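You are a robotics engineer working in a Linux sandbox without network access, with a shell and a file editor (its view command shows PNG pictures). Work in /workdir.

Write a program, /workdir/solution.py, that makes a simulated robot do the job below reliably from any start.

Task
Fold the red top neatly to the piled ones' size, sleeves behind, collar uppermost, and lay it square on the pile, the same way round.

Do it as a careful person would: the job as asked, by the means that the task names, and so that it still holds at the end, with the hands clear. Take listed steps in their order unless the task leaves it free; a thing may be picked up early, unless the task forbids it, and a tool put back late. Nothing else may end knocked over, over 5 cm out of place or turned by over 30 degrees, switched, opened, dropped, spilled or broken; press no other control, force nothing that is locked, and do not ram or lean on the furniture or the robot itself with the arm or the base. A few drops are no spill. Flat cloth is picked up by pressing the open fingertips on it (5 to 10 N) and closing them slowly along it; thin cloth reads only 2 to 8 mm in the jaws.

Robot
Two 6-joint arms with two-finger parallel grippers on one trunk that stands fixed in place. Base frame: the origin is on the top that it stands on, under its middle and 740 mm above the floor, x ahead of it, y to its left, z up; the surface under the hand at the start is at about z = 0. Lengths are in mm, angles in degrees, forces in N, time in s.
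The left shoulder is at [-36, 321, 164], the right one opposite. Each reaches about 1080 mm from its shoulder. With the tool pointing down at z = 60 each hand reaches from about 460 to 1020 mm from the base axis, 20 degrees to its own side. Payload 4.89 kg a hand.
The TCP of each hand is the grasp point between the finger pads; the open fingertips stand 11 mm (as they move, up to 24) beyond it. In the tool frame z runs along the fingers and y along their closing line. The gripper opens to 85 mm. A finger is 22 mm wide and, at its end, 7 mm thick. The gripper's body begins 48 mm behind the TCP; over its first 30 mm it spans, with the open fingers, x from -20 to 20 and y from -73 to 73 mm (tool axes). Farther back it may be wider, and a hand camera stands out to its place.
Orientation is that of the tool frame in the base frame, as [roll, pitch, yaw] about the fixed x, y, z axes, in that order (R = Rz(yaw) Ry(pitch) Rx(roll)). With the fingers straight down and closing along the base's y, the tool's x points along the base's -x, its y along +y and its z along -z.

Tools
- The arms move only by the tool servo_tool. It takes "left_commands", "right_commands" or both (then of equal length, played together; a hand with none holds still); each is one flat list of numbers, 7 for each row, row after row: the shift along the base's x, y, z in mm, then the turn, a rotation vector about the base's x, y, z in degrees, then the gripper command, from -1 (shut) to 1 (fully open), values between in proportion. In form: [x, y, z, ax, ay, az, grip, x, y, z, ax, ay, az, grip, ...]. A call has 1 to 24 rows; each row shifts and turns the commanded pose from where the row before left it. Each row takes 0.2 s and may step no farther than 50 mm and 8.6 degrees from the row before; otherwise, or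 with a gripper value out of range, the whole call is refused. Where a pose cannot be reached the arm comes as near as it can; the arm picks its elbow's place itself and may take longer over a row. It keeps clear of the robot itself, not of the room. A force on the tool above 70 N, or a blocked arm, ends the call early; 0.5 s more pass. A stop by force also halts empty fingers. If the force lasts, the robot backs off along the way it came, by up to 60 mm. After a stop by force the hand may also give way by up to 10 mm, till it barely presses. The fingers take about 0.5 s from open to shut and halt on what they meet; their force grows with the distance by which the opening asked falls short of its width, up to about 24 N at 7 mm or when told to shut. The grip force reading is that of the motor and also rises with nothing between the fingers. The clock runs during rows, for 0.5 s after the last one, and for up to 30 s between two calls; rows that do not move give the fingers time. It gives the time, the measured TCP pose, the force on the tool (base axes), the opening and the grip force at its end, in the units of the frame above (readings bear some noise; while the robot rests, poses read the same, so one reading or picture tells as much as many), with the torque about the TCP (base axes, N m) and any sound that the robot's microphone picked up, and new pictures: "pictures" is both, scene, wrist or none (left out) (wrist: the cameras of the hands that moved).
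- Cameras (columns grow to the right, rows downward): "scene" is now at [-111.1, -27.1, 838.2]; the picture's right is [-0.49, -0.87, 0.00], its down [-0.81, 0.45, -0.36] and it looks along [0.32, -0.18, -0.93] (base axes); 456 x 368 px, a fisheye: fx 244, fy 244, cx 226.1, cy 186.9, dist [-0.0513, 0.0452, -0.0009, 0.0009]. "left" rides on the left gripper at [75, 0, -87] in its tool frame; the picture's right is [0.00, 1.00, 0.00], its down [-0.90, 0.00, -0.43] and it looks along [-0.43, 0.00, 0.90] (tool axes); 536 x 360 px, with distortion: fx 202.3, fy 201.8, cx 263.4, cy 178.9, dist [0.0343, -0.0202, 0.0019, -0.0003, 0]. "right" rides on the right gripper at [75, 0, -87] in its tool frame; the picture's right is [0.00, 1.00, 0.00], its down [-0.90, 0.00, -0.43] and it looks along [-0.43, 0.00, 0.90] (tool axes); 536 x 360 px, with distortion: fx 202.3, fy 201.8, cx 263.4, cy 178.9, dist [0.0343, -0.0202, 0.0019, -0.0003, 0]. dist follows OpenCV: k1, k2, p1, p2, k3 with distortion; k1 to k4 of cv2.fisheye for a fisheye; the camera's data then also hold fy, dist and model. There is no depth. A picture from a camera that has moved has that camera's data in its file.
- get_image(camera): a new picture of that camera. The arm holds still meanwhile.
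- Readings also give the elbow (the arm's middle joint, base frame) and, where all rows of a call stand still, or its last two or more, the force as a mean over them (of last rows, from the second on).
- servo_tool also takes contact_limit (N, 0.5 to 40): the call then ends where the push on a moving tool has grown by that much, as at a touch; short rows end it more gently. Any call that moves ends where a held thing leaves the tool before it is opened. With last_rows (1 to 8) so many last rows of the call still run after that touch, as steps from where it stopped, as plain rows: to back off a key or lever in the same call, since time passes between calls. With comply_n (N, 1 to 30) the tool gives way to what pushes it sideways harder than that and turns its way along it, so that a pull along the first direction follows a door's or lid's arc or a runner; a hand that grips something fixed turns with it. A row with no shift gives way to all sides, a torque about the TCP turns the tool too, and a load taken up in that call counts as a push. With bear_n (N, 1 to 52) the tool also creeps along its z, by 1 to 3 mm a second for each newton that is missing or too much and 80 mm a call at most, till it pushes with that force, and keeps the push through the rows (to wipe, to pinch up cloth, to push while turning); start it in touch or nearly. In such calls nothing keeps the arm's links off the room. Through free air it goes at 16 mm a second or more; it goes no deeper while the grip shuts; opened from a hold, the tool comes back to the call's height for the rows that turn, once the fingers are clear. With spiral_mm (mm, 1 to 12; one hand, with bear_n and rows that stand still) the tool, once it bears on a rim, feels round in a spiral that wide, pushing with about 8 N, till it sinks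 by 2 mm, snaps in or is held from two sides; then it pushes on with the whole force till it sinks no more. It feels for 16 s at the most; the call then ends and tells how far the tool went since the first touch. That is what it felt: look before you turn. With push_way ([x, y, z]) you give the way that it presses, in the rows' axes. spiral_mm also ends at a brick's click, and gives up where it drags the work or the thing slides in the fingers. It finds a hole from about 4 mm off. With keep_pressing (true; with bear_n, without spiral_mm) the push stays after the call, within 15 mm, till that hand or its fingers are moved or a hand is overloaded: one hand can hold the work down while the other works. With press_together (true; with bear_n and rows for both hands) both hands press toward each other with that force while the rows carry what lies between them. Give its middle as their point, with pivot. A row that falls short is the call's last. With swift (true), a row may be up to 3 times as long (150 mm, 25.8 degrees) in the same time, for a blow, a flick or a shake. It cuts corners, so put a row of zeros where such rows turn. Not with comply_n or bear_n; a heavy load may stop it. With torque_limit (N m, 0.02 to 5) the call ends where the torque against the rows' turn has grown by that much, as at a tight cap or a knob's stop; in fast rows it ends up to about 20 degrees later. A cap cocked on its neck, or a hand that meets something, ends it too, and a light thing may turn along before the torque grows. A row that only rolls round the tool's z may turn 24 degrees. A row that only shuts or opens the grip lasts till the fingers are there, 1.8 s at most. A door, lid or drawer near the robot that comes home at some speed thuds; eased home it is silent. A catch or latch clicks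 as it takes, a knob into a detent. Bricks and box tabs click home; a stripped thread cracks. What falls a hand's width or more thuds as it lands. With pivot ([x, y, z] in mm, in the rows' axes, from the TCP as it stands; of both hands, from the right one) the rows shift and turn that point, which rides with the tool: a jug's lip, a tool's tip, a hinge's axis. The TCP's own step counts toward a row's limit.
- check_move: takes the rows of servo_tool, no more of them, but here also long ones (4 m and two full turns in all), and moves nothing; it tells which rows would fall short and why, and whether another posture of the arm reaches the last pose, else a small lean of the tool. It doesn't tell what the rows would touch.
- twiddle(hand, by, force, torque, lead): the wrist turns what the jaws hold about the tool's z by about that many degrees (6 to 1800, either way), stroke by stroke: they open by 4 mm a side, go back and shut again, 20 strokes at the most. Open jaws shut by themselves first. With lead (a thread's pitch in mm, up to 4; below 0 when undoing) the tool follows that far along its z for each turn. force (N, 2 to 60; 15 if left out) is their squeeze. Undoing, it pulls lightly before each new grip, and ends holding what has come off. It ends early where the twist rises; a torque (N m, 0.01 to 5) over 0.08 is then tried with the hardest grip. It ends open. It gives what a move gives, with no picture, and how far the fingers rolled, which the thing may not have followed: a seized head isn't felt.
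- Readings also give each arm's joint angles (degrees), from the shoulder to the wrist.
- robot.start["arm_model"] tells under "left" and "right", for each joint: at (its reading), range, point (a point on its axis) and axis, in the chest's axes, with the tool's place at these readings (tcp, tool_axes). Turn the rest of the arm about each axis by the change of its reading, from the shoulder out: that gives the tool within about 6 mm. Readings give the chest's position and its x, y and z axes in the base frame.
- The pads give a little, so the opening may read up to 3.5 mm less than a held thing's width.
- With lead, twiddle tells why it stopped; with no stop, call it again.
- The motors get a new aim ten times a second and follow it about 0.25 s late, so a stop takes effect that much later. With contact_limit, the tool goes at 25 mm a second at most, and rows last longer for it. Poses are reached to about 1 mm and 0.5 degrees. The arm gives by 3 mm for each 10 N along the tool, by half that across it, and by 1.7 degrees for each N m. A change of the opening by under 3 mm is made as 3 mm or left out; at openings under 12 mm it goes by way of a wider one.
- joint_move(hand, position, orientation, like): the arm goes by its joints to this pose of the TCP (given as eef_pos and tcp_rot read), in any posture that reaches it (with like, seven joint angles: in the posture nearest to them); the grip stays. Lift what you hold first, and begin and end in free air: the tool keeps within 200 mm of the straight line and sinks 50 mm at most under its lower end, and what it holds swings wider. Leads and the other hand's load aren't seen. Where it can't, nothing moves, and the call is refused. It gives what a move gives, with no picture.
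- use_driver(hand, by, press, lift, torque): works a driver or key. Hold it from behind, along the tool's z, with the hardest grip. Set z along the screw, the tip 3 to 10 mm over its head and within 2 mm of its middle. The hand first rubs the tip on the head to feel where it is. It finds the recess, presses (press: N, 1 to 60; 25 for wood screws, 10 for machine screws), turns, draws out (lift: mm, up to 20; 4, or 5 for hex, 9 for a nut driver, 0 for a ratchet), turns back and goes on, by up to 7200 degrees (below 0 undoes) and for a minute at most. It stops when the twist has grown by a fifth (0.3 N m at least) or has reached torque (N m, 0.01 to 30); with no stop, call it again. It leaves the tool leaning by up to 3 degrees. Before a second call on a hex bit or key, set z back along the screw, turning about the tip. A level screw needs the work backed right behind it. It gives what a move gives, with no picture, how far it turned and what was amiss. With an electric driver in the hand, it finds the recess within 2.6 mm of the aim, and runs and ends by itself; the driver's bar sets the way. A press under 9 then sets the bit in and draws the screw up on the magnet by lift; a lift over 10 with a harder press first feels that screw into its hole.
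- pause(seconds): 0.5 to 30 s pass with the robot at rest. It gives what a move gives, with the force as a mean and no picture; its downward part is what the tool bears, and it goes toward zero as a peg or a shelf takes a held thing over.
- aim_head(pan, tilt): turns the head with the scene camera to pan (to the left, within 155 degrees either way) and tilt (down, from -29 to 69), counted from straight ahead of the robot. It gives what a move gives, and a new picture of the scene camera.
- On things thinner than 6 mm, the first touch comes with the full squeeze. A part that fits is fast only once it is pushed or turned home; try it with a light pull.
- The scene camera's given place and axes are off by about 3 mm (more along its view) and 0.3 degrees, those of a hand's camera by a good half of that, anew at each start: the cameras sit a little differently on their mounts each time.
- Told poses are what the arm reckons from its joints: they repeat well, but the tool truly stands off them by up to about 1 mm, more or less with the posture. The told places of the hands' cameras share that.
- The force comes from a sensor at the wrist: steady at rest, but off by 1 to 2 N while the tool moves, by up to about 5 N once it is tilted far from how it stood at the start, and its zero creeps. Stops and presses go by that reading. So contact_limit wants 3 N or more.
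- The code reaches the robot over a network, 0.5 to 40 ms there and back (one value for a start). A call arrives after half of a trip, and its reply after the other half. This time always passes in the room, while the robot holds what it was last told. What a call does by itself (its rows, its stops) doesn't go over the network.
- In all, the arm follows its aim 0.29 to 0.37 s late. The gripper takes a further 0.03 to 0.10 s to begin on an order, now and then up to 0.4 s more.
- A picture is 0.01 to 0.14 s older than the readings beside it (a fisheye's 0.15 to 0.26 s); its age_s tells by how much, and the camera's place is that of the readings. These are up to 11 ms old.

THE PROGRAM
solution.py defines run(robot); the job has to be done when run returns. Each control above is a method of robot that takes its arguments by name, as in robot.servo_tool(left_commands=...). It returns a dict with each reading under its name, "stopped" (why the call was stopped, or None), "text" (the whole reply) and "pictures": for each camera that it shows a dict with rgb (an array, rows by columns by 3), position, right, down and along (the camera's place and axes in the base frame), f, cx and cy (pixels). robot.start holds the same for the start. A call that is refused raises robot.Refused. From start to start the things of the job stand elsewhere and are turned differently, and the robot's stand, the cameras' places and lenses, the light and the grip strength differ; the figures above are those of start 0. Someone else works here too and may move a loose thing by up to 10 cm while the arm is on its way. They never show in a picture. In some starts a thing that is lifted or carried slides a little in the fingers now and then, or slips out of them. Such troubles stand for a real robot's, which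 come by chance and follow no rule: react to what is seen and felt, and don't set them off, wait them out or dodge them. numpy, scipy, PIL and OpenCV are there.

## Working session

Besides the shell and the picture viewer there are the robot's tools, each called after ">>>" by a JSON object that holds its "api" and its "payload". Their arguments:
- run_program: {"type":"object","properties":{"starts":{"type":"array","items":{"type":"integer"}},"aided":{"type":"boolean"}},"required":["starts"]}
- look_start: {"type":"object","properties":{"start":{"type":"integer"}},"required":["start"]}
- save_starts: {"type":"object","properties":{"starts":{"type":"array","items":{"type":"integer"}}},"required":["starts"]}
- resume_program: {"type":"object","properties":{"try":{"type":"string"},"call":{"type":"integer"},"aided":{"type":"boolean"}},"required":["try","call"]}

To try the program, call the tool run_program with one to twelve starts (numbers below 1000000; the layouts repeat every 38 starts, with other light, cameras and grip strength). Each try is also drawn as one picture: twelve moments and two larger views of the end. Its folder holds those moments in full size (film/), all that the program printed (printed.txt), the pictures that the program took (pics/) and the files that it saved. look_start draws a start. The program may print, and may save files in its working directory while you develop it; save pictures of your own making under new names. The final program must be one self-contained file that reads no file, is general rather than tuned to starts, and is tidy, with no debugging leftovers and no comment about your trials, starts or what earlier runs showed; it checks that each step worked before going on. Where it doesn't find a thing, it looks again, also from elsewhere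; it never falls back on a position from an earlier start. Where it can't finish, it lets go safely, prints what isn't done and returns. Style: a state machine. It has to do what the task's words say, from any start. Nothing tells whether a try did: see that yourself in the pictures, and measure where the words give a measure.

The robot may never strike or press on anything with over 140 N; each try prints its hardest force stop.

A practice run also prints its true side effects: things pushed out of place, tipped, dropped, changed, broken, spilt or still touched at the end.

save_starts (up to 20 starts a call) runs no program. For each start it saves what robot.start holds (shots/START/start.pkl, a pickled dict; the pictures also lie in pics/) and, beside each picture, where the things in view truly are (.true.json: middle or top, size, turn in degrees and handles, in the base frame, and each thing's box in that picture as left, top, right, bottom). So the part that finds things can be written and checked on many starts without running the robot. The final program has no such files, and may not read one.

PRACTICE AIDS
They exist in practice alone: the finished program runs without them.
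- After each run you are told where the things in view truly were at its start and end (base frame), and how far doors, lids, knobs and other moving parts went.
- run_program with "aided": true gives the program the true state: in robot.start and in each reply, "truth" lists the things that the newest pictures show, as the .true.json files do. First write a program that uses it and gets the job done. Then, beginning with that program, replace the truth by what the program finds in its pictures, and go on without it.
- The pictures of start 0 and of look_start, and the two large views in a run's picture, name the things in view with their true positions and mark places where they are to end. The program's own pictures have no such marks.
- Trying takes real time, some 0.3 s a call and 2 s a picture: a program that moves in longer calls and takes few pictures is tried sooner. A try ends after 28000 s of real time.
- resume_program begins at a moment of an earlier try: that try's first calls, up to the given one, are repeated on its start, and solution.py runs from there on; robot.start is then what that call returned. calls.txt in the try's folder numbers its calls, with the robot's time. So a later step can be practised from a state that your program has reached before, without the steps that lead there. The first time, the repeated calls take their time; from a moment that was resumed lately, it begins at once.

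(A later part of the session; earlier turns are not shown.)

```bash
cd /workdir && cat src/d_job.py
```

```text
# ---------------------------------------------------------------- the job

HEM_GRIP = 21.0       # from a hem corner to the middle of the pinch
FOLDED_WIDTH = 196.0
SLEEVE_REACH = np.array([163.0, 370.0])  # where a spread sleeve is pinched, from the middle of the hem
TRIES = 7


def natural_side(frame):
    """+1 if the left hand works best on the frame's left, else -1."""
    return 1 if toward(frame.heading + 90) @ toward(80) > 0 else -1


def patch(along, across, room, weight=1.0):
    """Needs of free space for a rectangle."""
    return [(a, c, room, weight) for a in np.linspace(*along, 6) for c in np.linspace(*across, 4)]


def abreast(frame, along, half, height=0.0, **details):
    """Both hands side by side, closing along the frame; the left one at `half` across it."""
    return {hand: Way(at(frame.place(along, SIDE[hand] * half), height), frame.heading + 90, **details)
            for hand in HANDS}


def paired(start, moves):
    """Tracks that carry cloth between both hands, which turn with the line that joins them.

    `moves` are poses of both hands; the line never turns through the way in which the arms would cross."""
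    def line(pose):
        span = pose[LEFT].point - pose[RIGHT].point
        return np.r_[(pose[LEFT].point + pose[RIGHT].point) / 2, length(span) / 2, wrap(heading(span), 80)]

    tracks = {hand: [] for hand in HANDS}
    for before, after in zip([start, *moves], moves):
        parts = 1 + int(abs(line(after)[4] - line(before)[4]) / 25)
        for part in range(1, parts + 1):
            *middle, half, angle = line(before) + (line(after) - line(before)) * part / parts
            for hand in HANDS:
                way = after[hand] if part == parts else Way(None, 0, speed=after[hand].speed, rows=0)
                tracks[hand].append(replace(way, point=middle + at(SIDE[hand] * half * toward(angle), 0),
                                            yaw=start[hand].yaw + angle - line(start)[4]))
    return tracks


def sweep(frame, half, steps, floor=0.0):
    """Poses of both hands, passed without a stop, from (along, height, speed)."""
    return [abreast(frame, along, half, floor + height, speed=speed, rows=0) for along, height, speed in steps]


class Job:
    """The state machine: each state does one step, checks it and names the next."""

    def __init__(self, robot):
        self.room = Room()
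        self.arms = Arms(robot, self.room)
        self.places, self.chosen = None, {}
        self.spindle = None
        self.side = 1           # of the lane, for the left hand
        self.holder = RIGHT     # the hand that took hold last
        self.hang = 0.0         # the length of cloth between the hands
        self.passes = 0
        self.laid = self.body = self.view = None

    # ---- where the steps are done

    def place(self, name, *arguments, **options):
        if name not in self.chosen:
            self.chosen[name], cost = self.places.choose(*arguments, **options)
            note('place', name, self.chosen[name].origin, self.chosen[name].heading, round(cost))  #D
        return self.chosen[name]

    def trail_place(self):
        """Where the holding hand trails the cloth's free end onto the table, in sight and in reach of the other."""
        holder = self.holder
        return self.place(
            'trail ' + holder, patch((-50, 140), (-50, 50), 45) + patch((140, 300), (-50, 50), 20, 0.2),
            90 * SIDE[holder] + np.arange(-37.5, 31, 7.5),
            lambda frame: [{OTHER[holder]: Way(at(frame.place(along), height), frame.heading, LEVEL, 60)}
                           for along, height in ((0, 0), (0, 60), (150, 0))]
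            + [{holder: Way(at(frame.place(along), height), frame.heading, ANY)}
               for along, height in ((-100, 800), (420, 350), (560, 390))],
            lambda xy, angle: (length(xy - [180, -110 * SIDE[holder]]) / 70) ** 2, tries=4)

    def hem_place(self):
        """Where the hem is set down from the cuffs; the frame heads toward the hands."""
        return self.place(
            'hem', patch((-15, 130), (-145, 145), 55, 0.5) + patch((130, 240), (-240, 240), 10, 0.15),
            np.r_[150:211:10.0, -30:31:10.0],
            lambda frame: [abreast(frame, 10, 120 * natural_side(frame), lean=LEVEL, width=45),
                           abreast(frame, -60, 445 * natural_side(frame), 400),
                           abreast(frame, 120, 445 * natural_side(frame), 170),
                           abreast(frame, 210, 175 * natural_side(frame), 65)],
            lambda xy, angle: 6.0 * (toward(angle)[0] > 0))

    def lane(self):
        """Where the top is laid flat; the frame runs from the hem to the collar."""
        side = self.side
        return self.place(
            'lane', patch((0, 120), (-142, 142), 22) + patch((120, BODY_LENGTH), (-165, 165), 12, 0.7)
            + patch((BODY_LENGTH, 490), (-165, 165), 22, 0.5),
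            [angle for angle in np.arange(-180, 180, 7.5) if natural_side(Frame(np.zeros(2), angle)) == side],
            lambda frame: [abreast(frame, 20, 120 * side, 22), abreast(frame, 40, 120 * side, 100),
                           abreast(frame, 500, 120 * side, 490),
                           abreast(frame, BODY_LENGTH - 35, 74 * side, lean=LEVEL, width=56)], tries=6)

    # ---- looking

    def close_view(self, frame, along, across, distance, step=2.0, height=3.0):
        """A sheet of a part of the table from the right hand's camera, filled in from the head's."""
        arms = self.arms
        wide = across[1] - across[0] > along[1] - along[0]
        goal = arms.view(RIGHT, at(frame.place(np.mean(along), np.mean(across)), height), distance,
                         frame.heading + (0 if wide else 90))
        arms.travel({RIGHT: goal, LEFT: arms.rest(LEFT)}, 'both')
        along, across = (np.add(span, [-70 * step, 70 * step]) for span in (along, across))
        return Sheet(arms, RIGHT, frame, along, across, step, height).filled_from(
            Sheet(arms, 'scene', frame, along, across, step, height))

    def look_at_pile(self):
        """Find the pile anew, and which way its collar points."""
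        arms, room = self.arms, self.room
        sheet = overview(arms, 42)
        if sheet.area(sheet.blue()) < 9000:
            raise Setback('the pile is not to be seen')
        frame = fit_rectangle(sheet, sheet.blue(), 0)[0]
        for distance, turn in ((270, 0), (220, 90)):
            sheet = self.close_view(frame.moved(turn=turn), (-100, 100), (-101, 101), distance, 1.0, 42)
            pile, clearness = find_pile(sheet, frame.heading)
            note('pile', pile, 1000 * clearness)  #D
            snap('pile', sheet)  #D
            if clearness > 0.012:
                room.pile = pile
                return
        raise Setback('the collar of the pile is not to be seen')

    def watch_pile(self):
        """If the head sees that the pile has been moved, choose the places of work anew."""
        pile, sheet = self.room.pile, overview(self.arms, 42)
        mask = sheet.blue()
        if sheet.area(mask) > 0.85 * pile.length * pile.width and np.mean(pile.distance(sheet.xy[mask]) > 20) > 0.05:
            pile.frame = fit_rectangle(sheet, mask, pile.frame.heading)[0]
            note('PILE MOVED', pile)  #D
            self.places, self.chosen = Places(self.room), {}

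    def find_hem(self, sheet):
        found = find_hem(sheet, sheet.red())
        note('hem', found and (found[0].origin, round(found[0].heading), round(found[1]), round(found[2], 1)))  #D
        snap('hem', sheet, found and [found[0].place(0, c * found[1] / 2) for c in (-1, 1)])  #D
        if found is None or found[2] > 14:
            raise Setback('the hem does not lie open')
        return found[:2]

    # ---- states: getting ready

    def survey(self):
        """Find the table's edges and what stands in the way of the shoulders."""
        arms, room = self.arms, self.room
        arms.park()
        for pan in (-12, 15, -40):
            arms.aim_head(pan, 69)
            room.edges = find_edges(overview(arms))
            if len(room.edges) >= 2:
                break
        else:
            raise Setback('the edges of the table are not to be seen')
        self.look_for_spindle()
        return self.clear_shoulder if room.pan_limit[LEFT] < 70 else self.choose_places

    def look_for_spindle(self):
        self.spindle = find_spindle(overview(self.arms, 15))
        self.room.pan_limit = {hand: pan_limit(hand, self.spindle) for hand in HANDS}
        note('spindle', self.spindle, self.room.pan_limit)  #D

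    def clear_shoulder(self):
        """The left shoulder would knock the brush stand: slide that a little farther off, by its spindle."""
        arms = self.arms
        away = self.spindle - ARM_BASE[:2]
        shift = at(away * ((SHOULDER_SWEEP + 21) / length(away) - 1), 0)
        grip = Way(at(self.spindle - 10 * toward(-10), 30), 170.0, 40 * toward(-10), 46.0)
        moved = replace(grip, point=grip.point + shift, width=0, speed=12)
        arms.travel({LEFT: Way(at(ARM_BASE[:2] + 450 * toward(50), 330), 0.0, (0.0, 0.0), OPEN),
                     RIGHT: grip.raised(125)})
        grip, moved = (replace(way, yaw=arms.here[RIGHT].yaw) for way in (grip, moved))
        arms.run({RIGHT: [grip, replace(grip, width=0)]}, 'both')
        if 4 < arms.opening(RIGHT) < 20:
            arms.run({RIGHT: [moved]})
        opened = replace(arms.here[RIGHT], width=34, speed=48)
        arms.run({RIGHT: [opened, opened.raised(125)]})
        arms.park(pictures='scene')
        self.look_for_spindle()
        return self.choose_places

    def choose_places(self):
        """Read the pile, and see which hand will have to hold which side of the top there."""
        self.look_at_pile()
        self.places, self.chosen = Places(self.room), {}
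        pile = self.room.pile
        self.side = min((1, -1), key=lambda side: sum(
            plan_tracks(self.room, {hand: [way] for hand, way in pose.items()}, flips=(0, 180)).cost
            for pose in sweep(pile.frame, -74 * side, ((-170, 125, 48), (40, 20, 48)), pile.height)))
        note('side', self.side)  #D
        return self.take_heap

    # ---- states: shaking out

    def take_heap(self):
        """Pinch an outlying end of the heap."""
        arms, pile = self.arms, self.room.pile
        arms.park(pictures='scene')
        self.watch_pile()
        sheet = overview(arms, 12)
        mask = sheet.red()
        if sheet.area(mask) < 6000:
            raise Setback('the red top is not to be seen')
        border, peaks, _ = find_corners(sheet, mask)
        points = sheet.xy[mask]
        middle = points.mean(0)
        ends = sorted(border[peaks], key=lambda end: -length(end - middle))[:4] + [points[length(points - middle).argmin()]]
        options = []
        for end in ends:
            near = points[length(points - end) < 45].mean(0)
            grip = Way(at(near, 2 if pile.distance(near) > 0 else pile.height + 3), heading(near - end), LEVEL, 60)
            options += [(hand, grip, 4 * (hand == LEFT) - length(end - middle) / 4) for hand in HANDS]
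        self.holder, self.passes = arms.pinch_any(options, (0, 180, 60, -60)), 0
        return self.hand_over

    def hand_over(self):
        """Let the cloth hang, trail its lowest end onto the table and pinch that with the other hand."""
        arms, holder, taker = self.arms, self.holder, OTHER[self.holder]
        place = self.trail_place()
        if taker in arms.holding:
            start = arms.here[holder]
            arms.carry({holder: [start.raised(max(220 - start.point[2], 1), lean=FREE, speed=80)]})
            self.bring_over_table(place.place(150), 0.5)
            arms.holding.discard(taker)
            arms.run({taker: [replace(arms.here[taker], width=60)]})
        arms.park([taker])
        start = arms.here[holder]
        along, height = (560, 390) if self.passes else (420, 350)
        arms.follow(min((arms.plan_on({holder: [
            start.raised(max(110 - start.point[2], 1), lean=ANY, speed=80, rows=0),
            Way(at((start.point[:2] + 2 * place.place(120)) / 3, max(450, start.point[2])), start.yaw + turn / 2, ANY,
                speed=90, rows=0),
            Way(at(place.place(-100), 800), start.yaw + turn, ANY, speed=90),
            Way(at(place.place(-100), 799), start.yaw + turn, ANY, rows=2),
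            Way(at(place.place(along), height), start.yaw + turn, ANY, speed=60)]}) for turn in (0, -80, 80)),
            key=lambda plan: plan.cost), 'scene')
        for look in range(3):
            sheet = Sheet(arms, 'scene', place, (-200, 480), (-190, 190), 3, 3)
            mask = sheet.red()
            grip, way, end = find_tip(sheet, mask, place.place(900)) if mask.any() else (None, None, None)
            snap('tip', sheet, end is not None and [grip, end] or None)  #D
            if end is not None and (place.local(end)[0] > -20 or look == 2):
                break
            if end is None:
                height -= 100
            else:
                along, height = np.add((along, height), 0.55 * (40 - place.local(end)[0]))
            arms.carry({holder: [replace(arms.here[holder], point=at(place.place(along), height), lean=ANY)]}, 'scene')
        else:
            raise Setback('the end of the cloth is not to be seen')
        self.hang = length(end - arms.here[holder].point[:2]) + height - 60
        note('tip', place.local(end), way - place.heading, 'hang', self.hang)  #D
        self.holder = arms.pinch_any([(taker, Way(at(grip, 1), way, LEVEL, 64), 0)])
        self.passes += 1
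        if self.passes > 6:
            raise Setback('the cuffs were not found')
        return self.stretch if self.passes > 1 and self.hang > 660 else self.hand_over

    def bring_over_table(self, middle, share):
        """Draw the hands that hold cloth toward a place, so that nothing falls beside the table."""
        arms = self.arms
        tracks = {}
        for hand in arms.holding:
            way = arms.here[hand]
            offset = way.point[:2] - middle
            if length(offset) > 200:
                tracks[hand] = [replace(way, point=at(middle + offset * max(share, 180 / length(offset)), way.point[2]),
                                        lean=ANY, speed=90)]
        if tracks:
            arms.carry(tracks)

    def stretch(self):
        """Pull the cuffs apart so that the body hangs out, and set its hem down flat."""
        arms = self.arms
        self.laid = place = self.hem_place()
        side = natural_side(place)
        yaw = {hand: wrap(place.heading + 90, arms.here[hand].yaw, 180) for hand in HANDS}
        sideways = at(place.axes[1], 0)

        def tracks(frame, moves):
            return {hand: [replace(abreast(frame, along, side * wide, height, speed=speed, rows=0)[hand], yaw=yaw[hand])
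                           for along, wide, height, speed in moves] for hand in HANDS}

        def tension():
            return side * (arms.force(RIGHT) - arms.force(LEFT)) @ sideways / 2

        half = np.clip(self.hang / 2 - 60, 290, 345)
        arms.carry({hand: [arms.here[hand].raised(max(200 - arms.here[hand].point[2], 1), lean=ANY, speed=70, rows=0), *ways]
                    for hand, ways in tracks(place, [(-40, half, 470, 80)]).items()})
        slack = tension()
        while half < 450 and tension() - slack < 2.2:
            half += 26 if tension() - slack < 0.9 else 13
            arms.carry(tracks(place, [(-40, half, 470, 30)]))
            note('   pull', 2 * half, tension() - slack)  #D
        offset, width, depth = find_hanging_body(arms.look('scene'), at(place.place(-40), 470), sideways)
        note('taut', 2 * half, 'slack', slack, 'body', offset, width, depth)  #D
        if half < 375 or not 225 < width < 350 or not 190 < depth < 350:
            return self.hand_over
        plans = []
        for short, centring in ((0, 1), (30, 1), (55, 0.6)):
            down = tracks(place.moved(across=-centring * offset), [
                (-50, half, depth + 85, 60), (-30, half, depth + 25, 40), (60 - short / 3, half - 3, depth - 30, 35),
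                (130 - short, half - 8, depth / 2 + 45, 35)])
            inward = tracks(place, [(180 - short / 2, 270, 130, 48), (210 - short / 2, 175, 65, 48)])
            plan = arms.plan_on({hand: down[hand] + inward[hand] for hand in HANDS})
            plans.append((plan.cost + short, plan))
            if plan.gap > 4:
                break
        arms.follow(min(plans, key=lambda option: option[0])[1])
        arms.release(HANDS, 55, 70)
        return self.take_hem

    def take_hem(self):
        """Pinch the hem's corners, let the top hang from them, and lay it flat in the lane."""
        arms, place = self.arms, self.laid
        hem, width = self.find_hem(self.close_view(place, (-90, 150), (-200, 200), 400))
        self.watch_pile()
        lane = self.lane()
        if abs(wrap(hem.heading - place.heading)) > 45:
            raise Setback('the hem does not lie as it was put down')
        half = width / 2 - HEM_GRIP
        grips = abreast(hem, 10, natural_side(place) * half, 0.5, lean=LEVEL, width=42)
        across = self.side * (half + 1)
        moves = (sweep(hem, natural_side(place) * half, ((40, 200, 60), (150, 560, 80)))
                 + [abreast(lane, 500, across, 560, speed=70), abreast(lane, 500, across, 500, rows=3)]
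                 + sweep(lane, across, ((470, 440, 40), (415, 378, 35), (310, 325, 35), (20, 22, 40))))
        arms.follow(arms.pinch_for(grips, paired(grips, moves)))
        arms.release(HANDS, drift=35 * lane.axes[0])
        return self.read_face

    def read_face(self):
        """See that the top lies flat, and whether its back is up."""
        lane = self.lane()
        self.view = sheet = self.close_view(lane, (0, 500), (-170, 170), 420)
        hem = self.find_hem(sheet)[0]
        neck, misfit = find_neck(sheet, sheet.red(), hem.moved(300))
        reach = length(neck.origin - hem.origin)
        note('neck', neck.origin, neck.heading, 'misfit', misfit, 'reach', reach)  #D
        if misfit > 6 or not BODY_LENGTH - 45 < reach < BODY_LENGTH + 25:
            raise Setback('the top does not lie flat')
        self.body = Frame(neck.origin, heading(neck.origin - hem.origin)).moved(-BODY_LENGTH)
        sheet = self.close_view(neck, (-70, 10), (-80, 80), 190, 1.0)
        neck, misfit = find_neck(sheet, sheet.red(), neck.moved(-90))
        front = front_shows(sheet, sheet.red(), neck)
        note('front', 1000 * front, 'misfit', misfit, 'TRUE', true_front(self.body))  #D
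        snap('neck', sheet)  #D
        front = -1  #D
        return self.fold_sleeves if front < 0 else self.turn_over

    def cuff_grip(self, side):
        """Where to pinch a cuff of the flat top; the sleeves trail beyond the shoulders."""
        body, sheet = self.body, self.view
        local = body.local(sheet.xy)
        sleeve = (sheet.red() & (side * local[..., 1] > 60)
                  & (local[..., 0] > 390 - 0.3 * np.maximum(abs(local[..., 1]) - 150, 0)))
        if sheet.area(sleeve) < 1200:
            raise Setback('a cuff is not to be seen')
        grip, way, end = find_tip(sheet, sleeve, body.place(250, side * 150))
        note('cuff', side, body.local(grip), body.local(end), wrap(way - body.heading))  #D
        return Way(at(grip, 1), way, LEVEL, 64)

    def turn_over(self):
        """The front is up: begin again with each cuff in the other hand."""
        self.holder = self.arms.pinch_any([(hand, self.cuff_grip(-self.side * SIDE[hand]), 0) for hand in HANDS])
        self.passes = 1
        return self.hand_over

    # ---- states: folding

    def fold_sleeves(self):
        """Draw each sleeve across the back, which folds that side in, and lay it down along the body."""
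        arms, body = self.arms, self.body
        for side in (-1, 1):
            start = self.cuff_grip(side)
            options = []
            for hand, high in itertools.product(HANDS, (90, 190)):
                across = np.sqrt((SLEEVE_REACH[1] - FOLDED_WIDTH / 2) ** 2 - high ** 2) - FOLDED_WIDTH / 2
                steps = ((body.local(start.point)[0] - 50, 125, 130, 15, 60), (320, 30, 215, 70, 60),
                         (205, 74 - across, high / 2 + 130, 115, 50), (SLEEVE_REACH[0] - 5, -across, high, 125, 35),
                         (105, -across / 2, high / 2 + 35, 150, 48), (95, -10, 22, 165, 48))
                ways = [Way(at(body.place(along, side * off), height), start.yaw - side * turn, speed=speed, rows=0)
                        for along, off, height, turn, speed in steps]
                ways[3].rows = 1
                plan = plan_tracks(self.room, refine({hand: [start, *ways]}), arms.resting_links(OTHER[hand]), (0, 180))
                options.append((plan.cost + high / 3, hand, plan))
            _, hand, plan = min(options, key=lambda option: option[0])
            arms.pinch({hand: plan.ways[hand][0]})
            k = next(i for i, w in enumerate(plan.ways[hand]) if i and w.rows)  #D
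            arms.follow(replace(plan, ways={hand: plan.ways[hand][:k + 1]}), 'scene')  #D
            snap('pull', Sheet(arms, 'scene', body, (-60, 560), (-260, 260), 2, 3))  #D
            plan = replace(plan, ways={hand: plan.ways[hand][k:]})  #D
            arms.follow(plan)
            arms.release([hand], 50)
        return self.lay_on_pile

    def lay_on_pile(self):
        """Hang the top from its folded shoulders, lay its lower half on the pile and fold the upper half over it."""
        arms, body = self.arms, self.body
        arms.park(pictures='scene')
        self.look_at_pile()
        sheet = self.close_view(body, (60, 440), (-130, 130), 330, 1.5)
        mask = sheet.red()
        snap('folded', sheet)  #D
        sides = np.array([border_run(sheet, mask, body.moved(turn=90 * side), -side * np.arange(290, 361, 10.0), 200)
                          for side in (1, -1)])
        left, right = np.median(sides, 1)
        note('sides', sides)  #D
        if abs(left + right - FOLDED_WIDTH) > 45:
            raise Setback('the sides are not folded in as they should be')
        body = body.moved(across=(left - right) / 2)
        half = (left + right) / 2 - 24
        tops = 300 + border_run(sheet, mask, body.moved(300), np.array([half, -half]), 160)
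        note('tops', tops, 'half', half)  #D
        along = np.clip(tops.mean() - 21, 360, 395)
        grips = abreast(body, along, self.side * half, 0.5, lean=LEVEL, width=56)
        hang = along - 25
        pile, across = self.room.pile, -self.side * (half + 1)
        hem, collar = 104, 100 - (BODY_LENGTH - hang)
        moves = (sweep(body, self.side * half, ((along - 50, 110, 45), (200, hang + 90, 60)))
                 + [abreast(pile.frame, hem + 8, across, pile.height + hang + 40, speed=50),
                    abreast(pile.frame, hem + 8, across, pile.height + hang + 20, rows=5)]
                 + sweep(pile.frame, across, ((hem - 5, hang - 5, 25), (hem - 55, hang - 28, 25), (hem - 120, hang - 62, 30),
                                              (hem - 215, hang - 152, 30), (hem - 280, 125, 30)), pile.height))
        moves[-1] = {hand: replace(way, rows=1) for hand, way in moves[-1].items()}
        moves += sweep(pile.frame, across, ((-115, 148, 30), (-35, 120, 30)), pile.height)
        moves += [abreast(pile.frame, collar - back, across, pile.height + height, speed=25, rows=0,
                          liked=35 * pile.frame.axes[0]) for back, height in ((18, 62), (0, 20))]
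        plan = arms.pinch_for(grips, paired(grips, moves))
        plan = staged(arms, plan)  #D
        arms.follow(plan, 'scene')
        arms.holding.clear()
        outward = at(pile.frame.axes[0], 0)
        arms.run({hand: [replace(arms.here[hand], point=arms.here[hand].point + out * outward + [0, 0, up], width=20, speed=20)
                         for out, up in ((1, 0), (2, 0), (35, 12))] for hand in HANDS})
        arms.carry({hand: [arms.here[hand].raised(70, lean=ANY, speed=60)] for hand in HANDS})
        return self.verify

    def verify(self):
        pile = self.room.pile
        sheet = self.close_view(pile.frame, (-110, 110), (-111, 111), 300, 1.0, pile.height + 8)
        snap('final', sheet)  #D
        frame, long, wide = fit_rectangle(sheet, sheet.red(), pile.frame.heading)
        note('FINAL', pile.frame.local(frame.origin), frame.heading - pile.frame.heading, long, wide)  #D
        self.arms.park()
        return None

    def let_go(self):
        """Put down whatever the hands hold."""
        arms = self.arms
        try:
            if arms.holding and max(arms.here[hand].point[2] for hand in arms.holding) > 100:
                self.bring_over_table(self.trail_place().place(120), 0.3)
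                arms.carry({hand: [arms.here[hand].raised(min(160 - arms.here[hand].point[2], -1), lean=ANY, speed=90)]
                            for hand in arms.holding})
        except Setback as trouble:
            print(f'let_go: {trouble}')
        arms.holding.clear()
        arms.play({hand: [replace(arms.here[hand], width=max(arms.here[hand].width, 50))] for hand in HANDS})

    def hang_again(self):
        """One hand has lost the cloth: go on from the one that still holds it."""
        self.holder, = self.arms.holding
        self.passes = 0 if self.passes < 2 else 1
        return self.hand_over

    def recover(self):
        self.let_go()
        return self.take_heap if self.places else self.survey

    def run(self):
        state, setbacks = self.survey, 0
        while state is not None:
            note('STATE', state.__name__); keep(self, state)  #D
            try:
                state = state()
            except Setback as trouble:
                setbacks += 1
                print(f'{state.__name__}: {trouble}')
                if setbacks >= TRIES:
                    self.let_go()
                    print('Not done: the top is not folded on the pile.')
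                    return
                state = self.hang_again if isinstance(trouble, Slip) and self.arms.holding else self.recover


def run(robot):
    Job(robot).run()
```

```bash
cd /workdir && cat src/z_dev.py dev/exp.py; cat dev/build.py dev/lg.py dev/mo.py dev/ed.py dev/off.py
```

```text
# ================= dev only
import os, re, time, builtins, traceback, json
np.set_printoptions(precision=0, suppress=True, linewidth=250)
_log = open('log.txt', 'a')
_T = dict(t=0.0, real=time.time(), n=0, truth=None, snap=0)
def note(*a):
    builtins.print(*[re.sub(r'np\.float\d+|array', '', ('%.1f' % x if isinstance(x, (float, np.floating)) else str(x))) for x in a], file=_log, flush=True)
def print(*a): note('PRINT', *a); builtins.print(*a)
def _variant():
    m = re.search(r'(\d+)_start(\d+)', os.getcwd())
    if not m: return 0
    os.makedirs('/workdir/dev/var', exist_ok=True)
    return VARIANTS.get(int(m.group(2)), int(m.group(2)))
VARIANTS = {}
def snap(name, sheet, points=None):
    im = np.clip(sheet.rgb, 0, 255).astype(np.uint8)[:, :, ::-1].copy(); im[~sheet.seen] //= 2
    for p in (points if points is not None else []):
        a, c = sheet.frame.local(np.asarray(p)); cv2.circle(im, (int((c - sheet.across[0]) / sheet.step), int((a - sheet.along[0]) / sheet.step)), 3, (0, 255, 255), -1)
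    _T['snap'] += 1
    base = 's%02d_%s' % (_T['snap'], name)
    cv2.imwrite(base + '.png', im[::-1, ::-1])
    np.savez_compressed(base + '.npz', tint=sheet.tint.astype(np.float16), rgb=sheet.rgb.astype(np.float16), seen=sheet.seen, on_table=sheet.on_table, along=sheet.along, across=sheet.across, frame=np.r_[sheet.frame.origin, sheet.frame.heading], truth=json.dumps(_T['truth']))
def explain(arms, plan):
    if plan.gap > 5: return
    worst = (99,)
    L = {}
    for h in HANDS:
        ways = plan.ways.get(h, [arms.here[h]]); P = [w.pose() for w in ways]
        L[h] = posture(h, np.array([p[0] for p in P]), np.array([p[1] for p in P]))
    for h, ways in plan.ways.items():
        j, slack, links = L[h]; trunk = {n: np.float32(e)[:, :, None] for n, e in TRUNK.items()}
        G = {'joint': slack, 'room': arms.room.gap(h, j, links)}
        G.update({a + '-' + b: clearance(links, {**links, **trunk}, [(a, b)]) for a, b in SELF_PAIRS})
        G.update({a + '/' + b: clearance(links, L[OTHER[h]][2], [(a, b)], ARM_RADIUS) for a, b in ARM_PAIRS})
        for k, g in G.items():
            i = g.argmin()
            if g[i] < worst[0]: worst = (float(g[i]), k, h, int(i), len(g), ways[i].point, ways[i].lean, j[:, i])
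    note('  plan', round(plan.cost), round(plan.gap), *worst)
def true_front(body):
    t = _T['truth']
    if not t: return 0
    c = np.array(t['own_corners']); d = body.axes[0]; e = (c[3] - c[2])[:2]
    return float(np.sign(d[0] * e[1] - d[1] * e[0]))
def staged(arms, plan):
    """play a two-hand plan stop by stop, with pictures"""
    while True:
        ks = [i for i, w in enumerate(plan.ways[LEFT][:-1]) if i and w.rows and not (plan.ways[LEFT][i + 1].rows > 1)]
        if not ks: return plan
        k = ks[0]
        arms.follow(replace(plan, ways={h: w[:k + 1] for h, w in plan.ways.items()}), 'both')
        plan = replace(plan, ways={h: w[k:] for h, w in plan.ways.items()}, gap=9)
class TimeUp(Exception): pass
LIMIT = 200
class _Proxy:
    def __init__(s, r): s.r = r; s.start = r.start; s.Refused = getattr(r, 'Refused', Exception)
    def __getattr__(s, name):
        def call(**k):
            if _T['t'] > LIMIT: raise TimeUp()
            r = getattr(s.r, name)(**k); _T['n'] += 1; _T['t'] = r.get('time_s', _T['t'])
            if 'left_eef_pos' in r:
                ex = [l for l in r['text'].split('\n') if l and not re.match(r'(time_s|left_|right_|chest|head|(left|right) joints)', l)]
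                ex = [l for l in ex if l != _T.get('ex')]
                for l in ex:
                    if 'hardest' in l: _T['ex'] = l
                rows = len(k.get('left_commands') or k.get('right_commands') or []) // 7
                note('#%d %s%d t=%.1f r=%d' % (_T['n'], name[:5], rows, r['time_s'], time.time() - _T['real']), *['%s w%.1f f%s' % (np.array(r[h + '_eef_pos']), r[h + '_width'], np.array(r[h + '_wrist_force'])) for h in HANDS], *ex)
            for t in r.get('truth') or []:
                if 'own_corners' in t:
                    _T['truth'] = t; note('      T', *[np.array(c) for c in t['own_corners']], 'neck', np.array(t['neck']), t['lies_open'])
            return r
        return call
import pickle
def keep(job, state):
    def plain(v):
        if isinstance(v, (Frame, Edge, Pile, Room, Way)): return (type(v).__name__, {k: plain(x) for k, x in v.__dict__.items()}, 0, 0, 0)
        if isinstance(v, dict): return {k: plain(x) for k, x in v.items()}
        if isinstance(v, list): return [plain(x) for x in v]
        return v
    d = {k: v for k, v in job.__dict__.items() if k not in ('arms', 'view', 'places')}
    pickle.dump(plain([d, job.arms.here, job.arms.holding, state.__name__]), open('job_%06.1f_%s.pkl' % (_T['t'], state.__name__), 'wb'))
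def load(job, path, poses=True):
    def rich(v):
        if isinstance(v, tuple) and len(v) == 5 and isinstance(v[0], str): return globals()[v[0]](**rich(v[1]))
        if isinstance(v, dict): return {k: rich(x) for k, x in v.items()}
        if isinstance(v, list): return [rich(x) for x in v]
        return v
    import glob
    d, here, job.arms.holding, name = rich(pickle.load(open(sorted(glob.glob('/workdir/runs/' + path))[-1], 'rb')))
    if poses: job.arms.here = here
    job.__dict__.update(d); job.arms.room = job.room; job.places = Places(job.room)
    return getattr(job, name)
def shots(job, name, frame, height, size=130):
    sheet = job.close_view(frame, (-size, size), (-size - 1, size + 1), 2.3 * size, 1.0, height); snap(name, sheet); return sheet
def run(robot):
    global VARIANT
    VARIANT = _variant()
    try:
        job = Job(_Proxy(robot))
        if robot.start['time_s'] > 5:
            _T['t'] = robot.start['time_s']; globals()['LIMIT'] = 1e9
            exec(open('/workdir/dev/exp.py').read(), globals()); experiment(job)
        else: job.run()
    except TimeUp: note('TIME UP')
    except Exception: note(traceback.format_exc()); builtins.print('EXC')
def go(job, state):
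    note('STATE', state.__name__); keep(job, state); return state()

def sleeves(self, end=(80, -25)):
    arms, body = self.arms, self.body
    for side in (-1, 1):
        start = self.cuff_grip(side)
        options = []
        for hand, high in itertools.product(HANDS, (90, 190)):
            across = np.sqrt((SLEEVE_REACH[1] - FOLDED_WIDTH / 2) ** 2 - high ** 2) - FOLDED_WIDTH / 2 - 12
            steps = ((body.local(start.point)[0] - 50, 125, 130, 15, 60), (320, 30, 215, 70, 60),
                     (205, 74 - across, high / 2 + 130, 115, 50), (SLEEVE_REACH[0] - 5, -across, high, 125, 35),
                     (85, -across / 2, high / 2 + 25, 150, 40), (*end, 20, 165, 40))
            ways = [Way(at(body.place(along, side * off), height), start.yaw - side * turn, speed=speed, rows=0)
                    for along, off, height, turn, speed in steps]
            ways[3].rows = 1
            plan = plan_tracks(self.room, refine({hand: [start, *ways]}), arms.resting_links(OTHER[hand]), (0, 180))
            options.append((plan.cost + high / 3, hand, plan))
        _, hand, plan = min(options, key=lambda option: option[0])
        arms.pinch({hand: plan.ways[hand][0]})
        arms.follow(plan)
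        arms.release([hand], 50)

def strip(self, name='strip'):
    sheet = self.close_view(self.body, (20, 420), (-130, 130), 330, 1.5); mask = sheet.red(); snap(name, sheet)
    alongs = np.arange(0, 421, 20.0)
    sides = np.array([border_run(sheet, mask, self.body.moved(turn=90 * side), -side * alongs, 200) for side in (1, -1)])
    note('sides', sides)
    acr = np.arange(-100, 101, 10.0)
    tops = 300 + border_run(sheet, mask, self.body.moved(300), acr, 160)
    hems = 100 - border_run(sheet, mask, self.body.moved(100, turn=180), -acr, 160)
    note('tops', tops); note('hems', hems)
    return sheet, mask, alongs, sides, acr, tops, hems

def pair(frame, points, heights, yaw, **k):
    first = LEFT if toward(frame.heading) @ toward(80) < 0 else RIGHT
    return {hand: Way(at(frame.place(*p), h), yaw, **k) for hand, p, h in zip((first, OTHER[first]), points, heights)}

def part(plan, first, last):
    return replace(plan, ways={h: w[first:last] for h, w in plan.ways.items()})

def fold_side(self, side, along, edge, bite=22, half=96, over=12, end=(85, -20)):
    arms, body = self.arms, self.body
    low = LEFT if body.axes[0] @ toward(80) < 0 else RIGHT; top = OTHER[low]
    start = self.cuff_grip(side)
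    def way(along, across, height, yaw, **k): return Way(at(body.place(along, side * across), height), yaw, **{'speed': 48, 'rows': 0, **k})
    flap = edge - bite - half
    inward = -side * body.axes[1]
    grip = way(along, edge - bite + 18, 0.5, body.heading, lean=LEVEL, width=36)
    shut = way(along, edge - bite, 0.5, body.heading)
    down = way(along - 10, half - flap - over, 12, body.heading, liked=30 * inward)
    corner = [grip, shut.raised(8), shut.raised(14), way(along - 8, half - 0.2 * flap, flap + 25, body.heading), replace(down, rows=1),
              replace(down, width=22, rows=1), replace(down, width=22, point=down.point + at(25 * inward, 32), lean=ANY),
              replace(down, width=22, point=down.point + at(40 * inward, 110), lean=ANY, liked=None)]
    rest = arms.rest(low).point
    corner += [Way(corner[-1].point + f * (rest - corner[-1].point), body.heading, ANY, 22, 48, 0) for f in (0.45, 0.6, 0.7)]
    options = []
    for high in (90, 190):
        across = np.sqrt((SLEEVE_REACH[1] - half) ** 2 - high ** 2) - half - 12
        steps = ((body.local(start.point)[0] - 50, 135, 130, 15, 60), (320, 50, 215, 70, 60),
                 (225, 74 - across, high / 2 + 130, 110, 50), (SLEEVE_REACH[0] + 15, -across, high, 120, 30),
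                 (SLEEVE_REACH[0] + 15, -across, high, 120, 30), (SLEEVE_REACH[0] + 15, 5 - across, high, 120, 30), (SLEEVE_REACH[0] + 10, 10 - across, high, 120, 48),
                 (SLEEVE_REACH[0] - 5, 15 - across, high, 125, 90),
                 (105, -across / 2, high / 2 + 25, 150, 40), (*end, 20, 165, 40))
        cuff = [start] + [way(a, off, height, start.yaw - side * turn, speed=speed) for a, off, height, turn, speed in steps]
        tracks = {top: cuff, low: [replace(c, speed=w.speed) for c, w in zip(corner, cuff)]}
        for k in (4, 5): cuff[k].rows = 1
        plan = arms.plan(tracks, (0, 180))
        options.append((plan.cost + high / 3, plan))
        note('side', side, high, plan.cost, plan.gap)
    plan = min(options, key=lambda option: option[0])[1]
    arms.pinch({h: w[0] for h, w in plan.ways.items()}, {low: shut.point, top: start.point})
    k = next(i for i, w in enumerate(plan.ways[low]) if i and w.width > 0)
    arms.follow(part(plan, 0, k), 'scene')
    snap('pull', Sheet(arms, 'scene', body, (-60, 560), (-260, 260), 2, 3))
    arms.holding.discard(low)
    arms.follow(part(plan, k - 1, None))
    arms.release([top], 50)

def half_fold(self, acr, tops, hems, half=64, bite=24, beyond=10):
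    arms, body = self.arms, self.body
    top = {h: np.interp(self.side * SIDE[h] * half, acr, tops) for h in HANDS}
    hem = np.median(hems)
    start = np.mean(list(top.values())) - bite
    grips = {h: abreast(body, top[h] - bite + 20, self.side * half, 0.5, lean=LEVEL, width=40)[h] for h in HANDS}
    shut = {h: abreast(body, top[h] - bite, self.side * half, 0.5)[h].point for h in HANDS}
    end = hem - beyond + bite + 6
    moves = [abreast(body, start + t * (end - start), self.side * (half + 2), z, speed=35, rows=0, liked=-p * body.axes[0] if p else None)
             for t, z, p in ((.08, 50, 0), (.3, 130, 0), (.55, 155, 0), (.85, 85, 0), (1, 26, 35))]
    plan = arms.plan({h: [grips[h], *[m[h] for m in moves]] for h in HANDS}, (0, 180))
    note('half', plan.cost, plan.gap, [w[-1].lean for w in plan.ways.values()])
    arms.pinch({h: w[0] for h, w in plan.ways.items()}, shut)
    arms.follow(plan)
    arms.release(HANDS, 25, drift=-50 * body.axes[0])

def carry(self, sheet, half=72, bite=30):
    arms, pile = self.arms, self.room.pile
    mask = sheet.red()
    pack, long, wide = fit_rectangle(sheet, mask, self.body.heading + 180)
    note('pack', pack, long, wide)
    across = -self.side * half
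    edge = {h: border_run(sheet, mask, pack, np.array([SIDE[h] * across]), 160)[0] for h in HANDS}; note('edge', edge)
    grips = {h: abreast(pack, edge[h] - bite + 24, across, 0.5, lean=LEVEL, width=48)[h] for h in HANDS}
    shut = {h: abreast(pack, edge[h] - bite, across, 0.5)[h].point for h in HANDS}
    a = np.mean(list(edge.values())) - bite
    hang = a + long / 2
    across = -self.side * (half + 1)
    moves = sweep(pack, across, ((a - 15, 60, 30), (a - 90, hang + 10, 40), (a - 130, hang + 75, 50)))
    moves += [abreast(pile.frame, -long / 2 + 5, across, pile.height + hang + 35, speed=45), abreast(pile.frame, -long / 2 + 5, across, pile.height + hang + 20, rows=3)]
    moves += sweep(pile.frame, across, ((-long / 2 + 12, hang - 5, 20), (-long / 2 + 45, hang - 22, 25), (a - 45, 75, 25)), pile.height)
    moves += [abreast(pile.frame, a + 4, across, pile.height + 22, speed=22, rows=0, liked=15 * pile.frame.axes[0])]
    tracks = paired(grips, moves)
    plan = arms.plan({h: [grips[h], *tracks[h]] for h in HANDS}, (0, 180))
    note('carry', plan.cost, plan.gap, [w[-1].lean for w in plan.ways.values()])
    arms.pinch({h: w[0] for h, w in plan.ways.items()}, shut)
    arms.follow(staged(arms, plan), 'both')
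    arms.release(HANDS, 36, drift=25 * pile.frame.axes[0])

def lay(self, acr, tops, hems, half=66, bite=24, land=78, mid=0):
    arms, body, pile = self.arms, self.body.moved(across=mid), self.room.pile
    top = {h: np.interp(mid + self.side * SIDE[h] * half, acr, tops) for h in HANDS}
    along = np.mean(list(top.values())) - bite
    hang = along - np.median(hems) + 4
    grips = {h: abreast(body, top[h] - bite + 20, self.side * half, 0.5, lean=LEVEL, width=40)[h] for h in HANDS}
    shut = {h: abreast(body, top[h] - bite, self.side * half, 0.5)[h].point for h in HANDS}
    across = -self.side * (half + 2)
    moves = sweep(body, self.side * (half + 2), ((along - 20, 70, 40), (along - 130, 250, 50), (150, hang + 30, 50), (170, hang + 100, 50)))
    moves += [abreast(pile.frame, land, across, pile.height + hang + 70, speed=45), abreast(pile.frame, land, across, pile.height + hang + 45, rows=5)]
    rest = hang - (land + 90)
    moves += sweep(pile.frame, across, ((land - 4, hang - 3, 20), (land - 45, hang - 25, 22), (land - 110, hang - 72, 28), (-135, rest - 12, 28)), pile.height)
    moves[-1] = {hand: replace(way, rows=1) for hand, way in moves[-1].items()}
    end = -82 + rest - 25 + 4
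    note('hang', hang, 'rest', rest, 'end', end)
    moves += sweep(pile.frame, across, ((-70, rest - 12, 28), (-82 + 0.42 * rest, 0.76 * rest, 28)), pile.height)
    moves += [abreast(pile.frame, end - back, across, pile.height + height, speed=22, rows=0, liked=40 * pile.frame.axes[0]) for back, height in ((22, 75), (0, 24))]
    tracks = paired(grips, moves)
    plan = arms.plan({h: [grips[h], *tracks[h]] for h in HANDS}, (0, 180))
    note('lay', plan.cost, plan.gap, [w[-1].lean for w in plan.ways.values()])
    arms.pinch({h: w[0] for h, w in plan.ways.items()}, shut)
    arms.follow(staged(arms, plan), 'both')
    arms.release(HANDS, 25, drift=55 * pile.frame.axes[0])

def edge_grips(frame, edges, across, bite, width):
    """closing along the frame at an edge that lies ahead"""
    grips = {h: abreast(frame, edges[h] - bite + width / 2, across, 0.5, lean=LEVEL, width=width)[h] for h in HANDS}
    return grips, {h: abreast(frame, edges[h] - bite, across, 0.5)[h].point for h in HANDS}

def brush_off(arms, out, width=22, run=45, rise=3):
    arms.holding.clear()
    arms.run({h: [replace(arms.here[h], point=arms.here[h].point + at(d * out, z), width=width, speed=18) for d, z in ((1, 0), (2, 0), (run, rise))] for h in HANDS})
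    arms.release(HANDS, width, drift=10 * out)

def hem_up(self, acr, tops, hems, half=70, bite=28, mid=0, short=6):
    arms, body = self.arms, self.body.moved(across=mid)
    back = body.moved(turn=180)
    edges = {h: -np.interp(mid + self.side * SIDE[h] * half, acr, hems) for h in HANDS}
    grips, shut = edge_grips(back, edges, -self.side * half, bite, 44)
    start = bite - np.mean(list(edges.values()))
    end = np.mean(np.interp([mid - half, mid + half], acr, tops)) - short - bite + 8
    r = (end - start) / 2
    moves = [abreast(body, start + t * (end - start), self.side * (half + 2), z, speed=35, rows=0, liked=p * body.axes[0] if p else None)
             for t, z, p in ((.08, 50, 0), (.3, 130, 0), (.55, r - 10, 0), (.85, 90, 0), (1, 20, 20))]
    tracks = paired(grips, moves)
    plan = arms.plan({h: [grips[h], *tracks[h]] for h in HANDS}, (0, 180))
    note('hem up', plan.cost, plan.gap, [w[-1].lean for w in plan.ways.values()])
    arms.pinch({h: w[0] for h, w in plan.ways.items()}, shut)
    arms.follow(plan)
    brush_off(arms, body.axes[0])

def flip(self, sheet, half=70, bite=34):
    arms, pile = self.arms, self.room.pile
    mask = sheet.red()
    pack, long, wide = fit_rectangle(sheet, mask, self.body.heading)
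    across = self.side * half
    edge = {h: border_run(sheet, mask, pack, np.array([SIDE[h] * across]), 160)[0] for h in HANDS}; note('pack', pack, long, wide, 'edge', edge)
    grips, shut = edge_grips(pack, edge, across, bite, 50)
    a = np.mean(list(edge.values())) - bite
    hang = a + long / 2 + 5
    moves = sweep(pack, self.side * (half + 2), ((a - 15, 60, 30), (a - 90, hang + 10, 40), (a - 130, hang + 75, 50)))
    across = -self.side * (half + 2)
    moves += [abreast(pile.frame, -92, across, pile.height + hang + 40, speed=45), abreast(pile.frame, -92, across, pile.height + hang + 25, rows=3)]
    end = -100 + hang - 10
    moves += sweep(pile.frame, across, ((-88, hang - 5, 20), (-55, hang - 24, 25), (end - 40, 72, 25)), pile.height)
    moves += [abreast(pile.frame, end, across, pile.height + 14, speed=22, rows=0, liked=20 * pile.frame.axes[0])]
    tracks = paired(grips, moves)
    plan = arms.plan({h: [grips[h], *tracks[h]] for h in HANDS}, (0, 180))
    note('carry', plan.cost, plan.gap, [w[-1].lean for w in plan.ways.values()], 'hang', hang)
    arms.pinch({h: w[0] for h, w in plan.ways.items()}, shut)
    arms.follow(staged(arms, plan), 'both')
    brush_off(arms, pile.frame.axes[0], 26)

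def experiment(job):
    load(job, '018_start3/job*lay_on_pile.pkl')
    sheet, mask, alongs, sides, acr, tops, hems = strip(job)
    hem_up(job, acr, tops, hems, mid=4)
    sheet = shots(job, 'package', job.body.moved(310), 15); keep(job, job.lay_on_pile)
    flip(job, sheet)
    go(job, job.verify)
import sys,re,glob
parts=sorted(glob.glob('/workdir/src/[a-y]_*.py')); s=''.join(open(f).read() for f in parts)
if len(sys.argv)>1 and sys.argv[1]=='final': s=''.join(l for l in s.splitlines(True) if not l.rstrip().endswith('#D'))
else: s+=open('/workdir/src/z_dev.py').read()
compile(s,'solution.py','exec'); open('/workdir/solution.py','w').write(s); print(len(s.splitlines()),'lines')
import sys,re,glob
run=sys.argv[1]; pat=sys.argv[2]; before=int(sys.argv[3]) if len(sys.argv)>3 else 0; lim=int(sys.argv[4]) if len(sys.argv)>4 else 99
for d in sorted(glob.glob(f'/workdir/runs/{run}_start*'),key=lambda d:int(d.split('start')[1])):
    L=[l.rstrip() for l in open(d+'/log.txt') if not l.startswith('      T')]; out=[]; n=0
    for i,l in enumerate(L):
        if re.search(pat,l) and n<lim:
            n+=1; out+= [j for j in range(max(i-before,0),i+1) if j not in out]
    if out:
        ls=[re.sub(r' +',' ',re.sub(r'(\d)\.([ \]])',r'\1\2',re.sub(r' r=\d+','',L[j])))[:200] for j in out]
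        print(d.split('start')[1]+':',(' | ' if not before else '\n   ').join(ls))
import sys,cv2,numpy as np,glob
def mont(files,cols,out='dev/v.png',w=620):
    ims=[]
    for f in files:
        im=cv2.imread(f); 
        if im is None: continue
        h=int(w*0.75); s=min(w/im.shape[1],h/im.shape[0]); im=cv2.resize(im,None,fx=s,fy=s,interpolation=cv2.INTER_CUBIC if s>1 else cv2.INTER_AREA)
        c=np.zeros((h,w,3),np.uint8); c[:im.shape[0],:im.shape[1]]=im[:h,:w]
        p=f.split('/'); cv2.putText(c,(p[1] if len(p)>2 else '')+' '+p[-1][:-4],(4,16),0,0.5,(0,255,255),1,cv2.LINE_AA); ims.append(c)
    while len(ims)%cols: ims.append(np.zeros_like(ims[0]))
    cv2.imwrite(out,np.vstack([np.hstack(ims[i:i+cols]) for i in range(0,len(ims),cols)]))
if __name__=='__main__':
    mont([g for f in sys.argv[3:] for g in sorted(glob.glob(f))],int(sys.argv[1]),w=int(sys.argv[2]))
def sub(s,a,b):
    assert s.count(a)>=1,a
    return s.replace(a,b)
def between(s,a,b,new):
    i=s.index(a); j=s.index(b,i); return s[:i]+new+s[j:]
class F:
    def __init__(s,p): s.p='/workdir/'+p; s.t=open(s.p).read()
    def sub(s,a,b): s.t=sub(s.t,a,b); return s
    def between(s,a,b,n): s.t=between(s.t,a,b,n); return s
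    def __enter__(s): return s
    def __exit__(s,e,*a):
        if e is None: open(s.p,'w').write(s.t)
"""offline perception on saved pictures"""
import sys,os,glob,json
NOTE=[1]
def note(*a):
    if NOTE[0]: print(*[('%.1f'%x if isinstance(x,(float,np.floating)) else x) for x in a],end=' ')
for f in 'a_base b_arms c_see'.split(): exec(open(f'/workdir/src/{f}.py').read())
np.set_printoptions(precision=0,suppress=True,linewidth=200)
def cam(f):
    c=json.load(open(f[:-4]+'.json')); c=c.get('camera',c) if isinstance(c.get('camera'),dict) else c
    c={k:(np.array(v) if isinstance(v,list) else v) for k,v in c.items()}; c['rgb']=cv2.imread(f)[:,:,::-1].copy(); c.setdefault('f',c.get('fx')); return c
class FA:
    def __init__(s,f):
        s.c=cam(f); s.room=Room(edges=[Edge(toward(45),390),Edge(toward(-45),790)])
    def look(s,n): return s.c
    def links(s,h): return {}
def saved(f):
    d=np.load(f); sh=Sheet.__new__(Sheet); sh.frame=Frame(d['frame'][:2],float(d['frame'][2])); sh.along,sh.across=d['along'],d['across']; sh.step=float(sh.along[1]-sh.along[0])
    sh.xy=sh.frame.place(sh.along[:,None],sh.across); sh.seen=d['seen']; sh.on_table=d['on_table']; sh.rgb=d['rgb'].astype(np.float32); sh.tint=d['tint'].astype(np.float32)
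    sh.in_front=(sh.xy[...,0]>-60)&(abs(sh.xy[...,1])<520); sh.truth=json.loads(str(d['truth'])); return sh
```

```bash
cd /workdir && ls runs | tail -30; ls runs/018_start3 runs/02[0-4]_start3 | head -120; rm -f dev/v.png; python3 dev/mo.py 3 520 'runs/015_start3/s01_pile.png' 'runs/024_start3/s*strip.png' 'runs/018_start3/s*.png'
```

```text
014_start21
014_start26
014_start29
014_start3
014_start36
014_start8
015_start1
015_start10
015_start13
015_start14
015_start16
015_start2
015_start21
015_start26
015_start29
015_start3
015_start36
015_start8
016_start3
017_start3
018_start3
019_start3
020_start12
020_start13
020_start14
020_start3
021_start3
022_start3
023_start3
024_start3
runs/018_start3:
calls.txt
film
film.png
job_0068.3_read_face.pkl
job_0110.0_lay_on_pile.pkl
log.txt
pics
printed.txt
s01_hem.npz
s01_hem.png
s02_neck.npz
s02_neck.png
s03_pull.npz
s03_pull.png
s04_pull.npz
s04_pull.png
s05_strip.npz
s05_strip.png
solution.py

runs/020_start3:
calls.txt
film
film.png
log.txt
pics
printed.txt
samples.pkl
solution.py

runs/021_start3:
calls.txt
film
film.png
log.txt
pics
printed.txt
solution.py

runs/022_start3:
calls.txt
film
film.png
log.txt
pics
printed.txt
s01_package.npz
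s01_package.png
solution.py

runs/023_start3:
calls.txt
film
film.png
job_0131.6_verify.pkl
log.txt
pics
printed.txt
s01_strip.npz
s01_strip.png
s02_final.npz
s02_final.png
solution.py

runs/024_start3:
calls.txt
film
film.png
log.txt
pics
printed.txt
s01_strip.npz
s01_strip.png
solution.py
```

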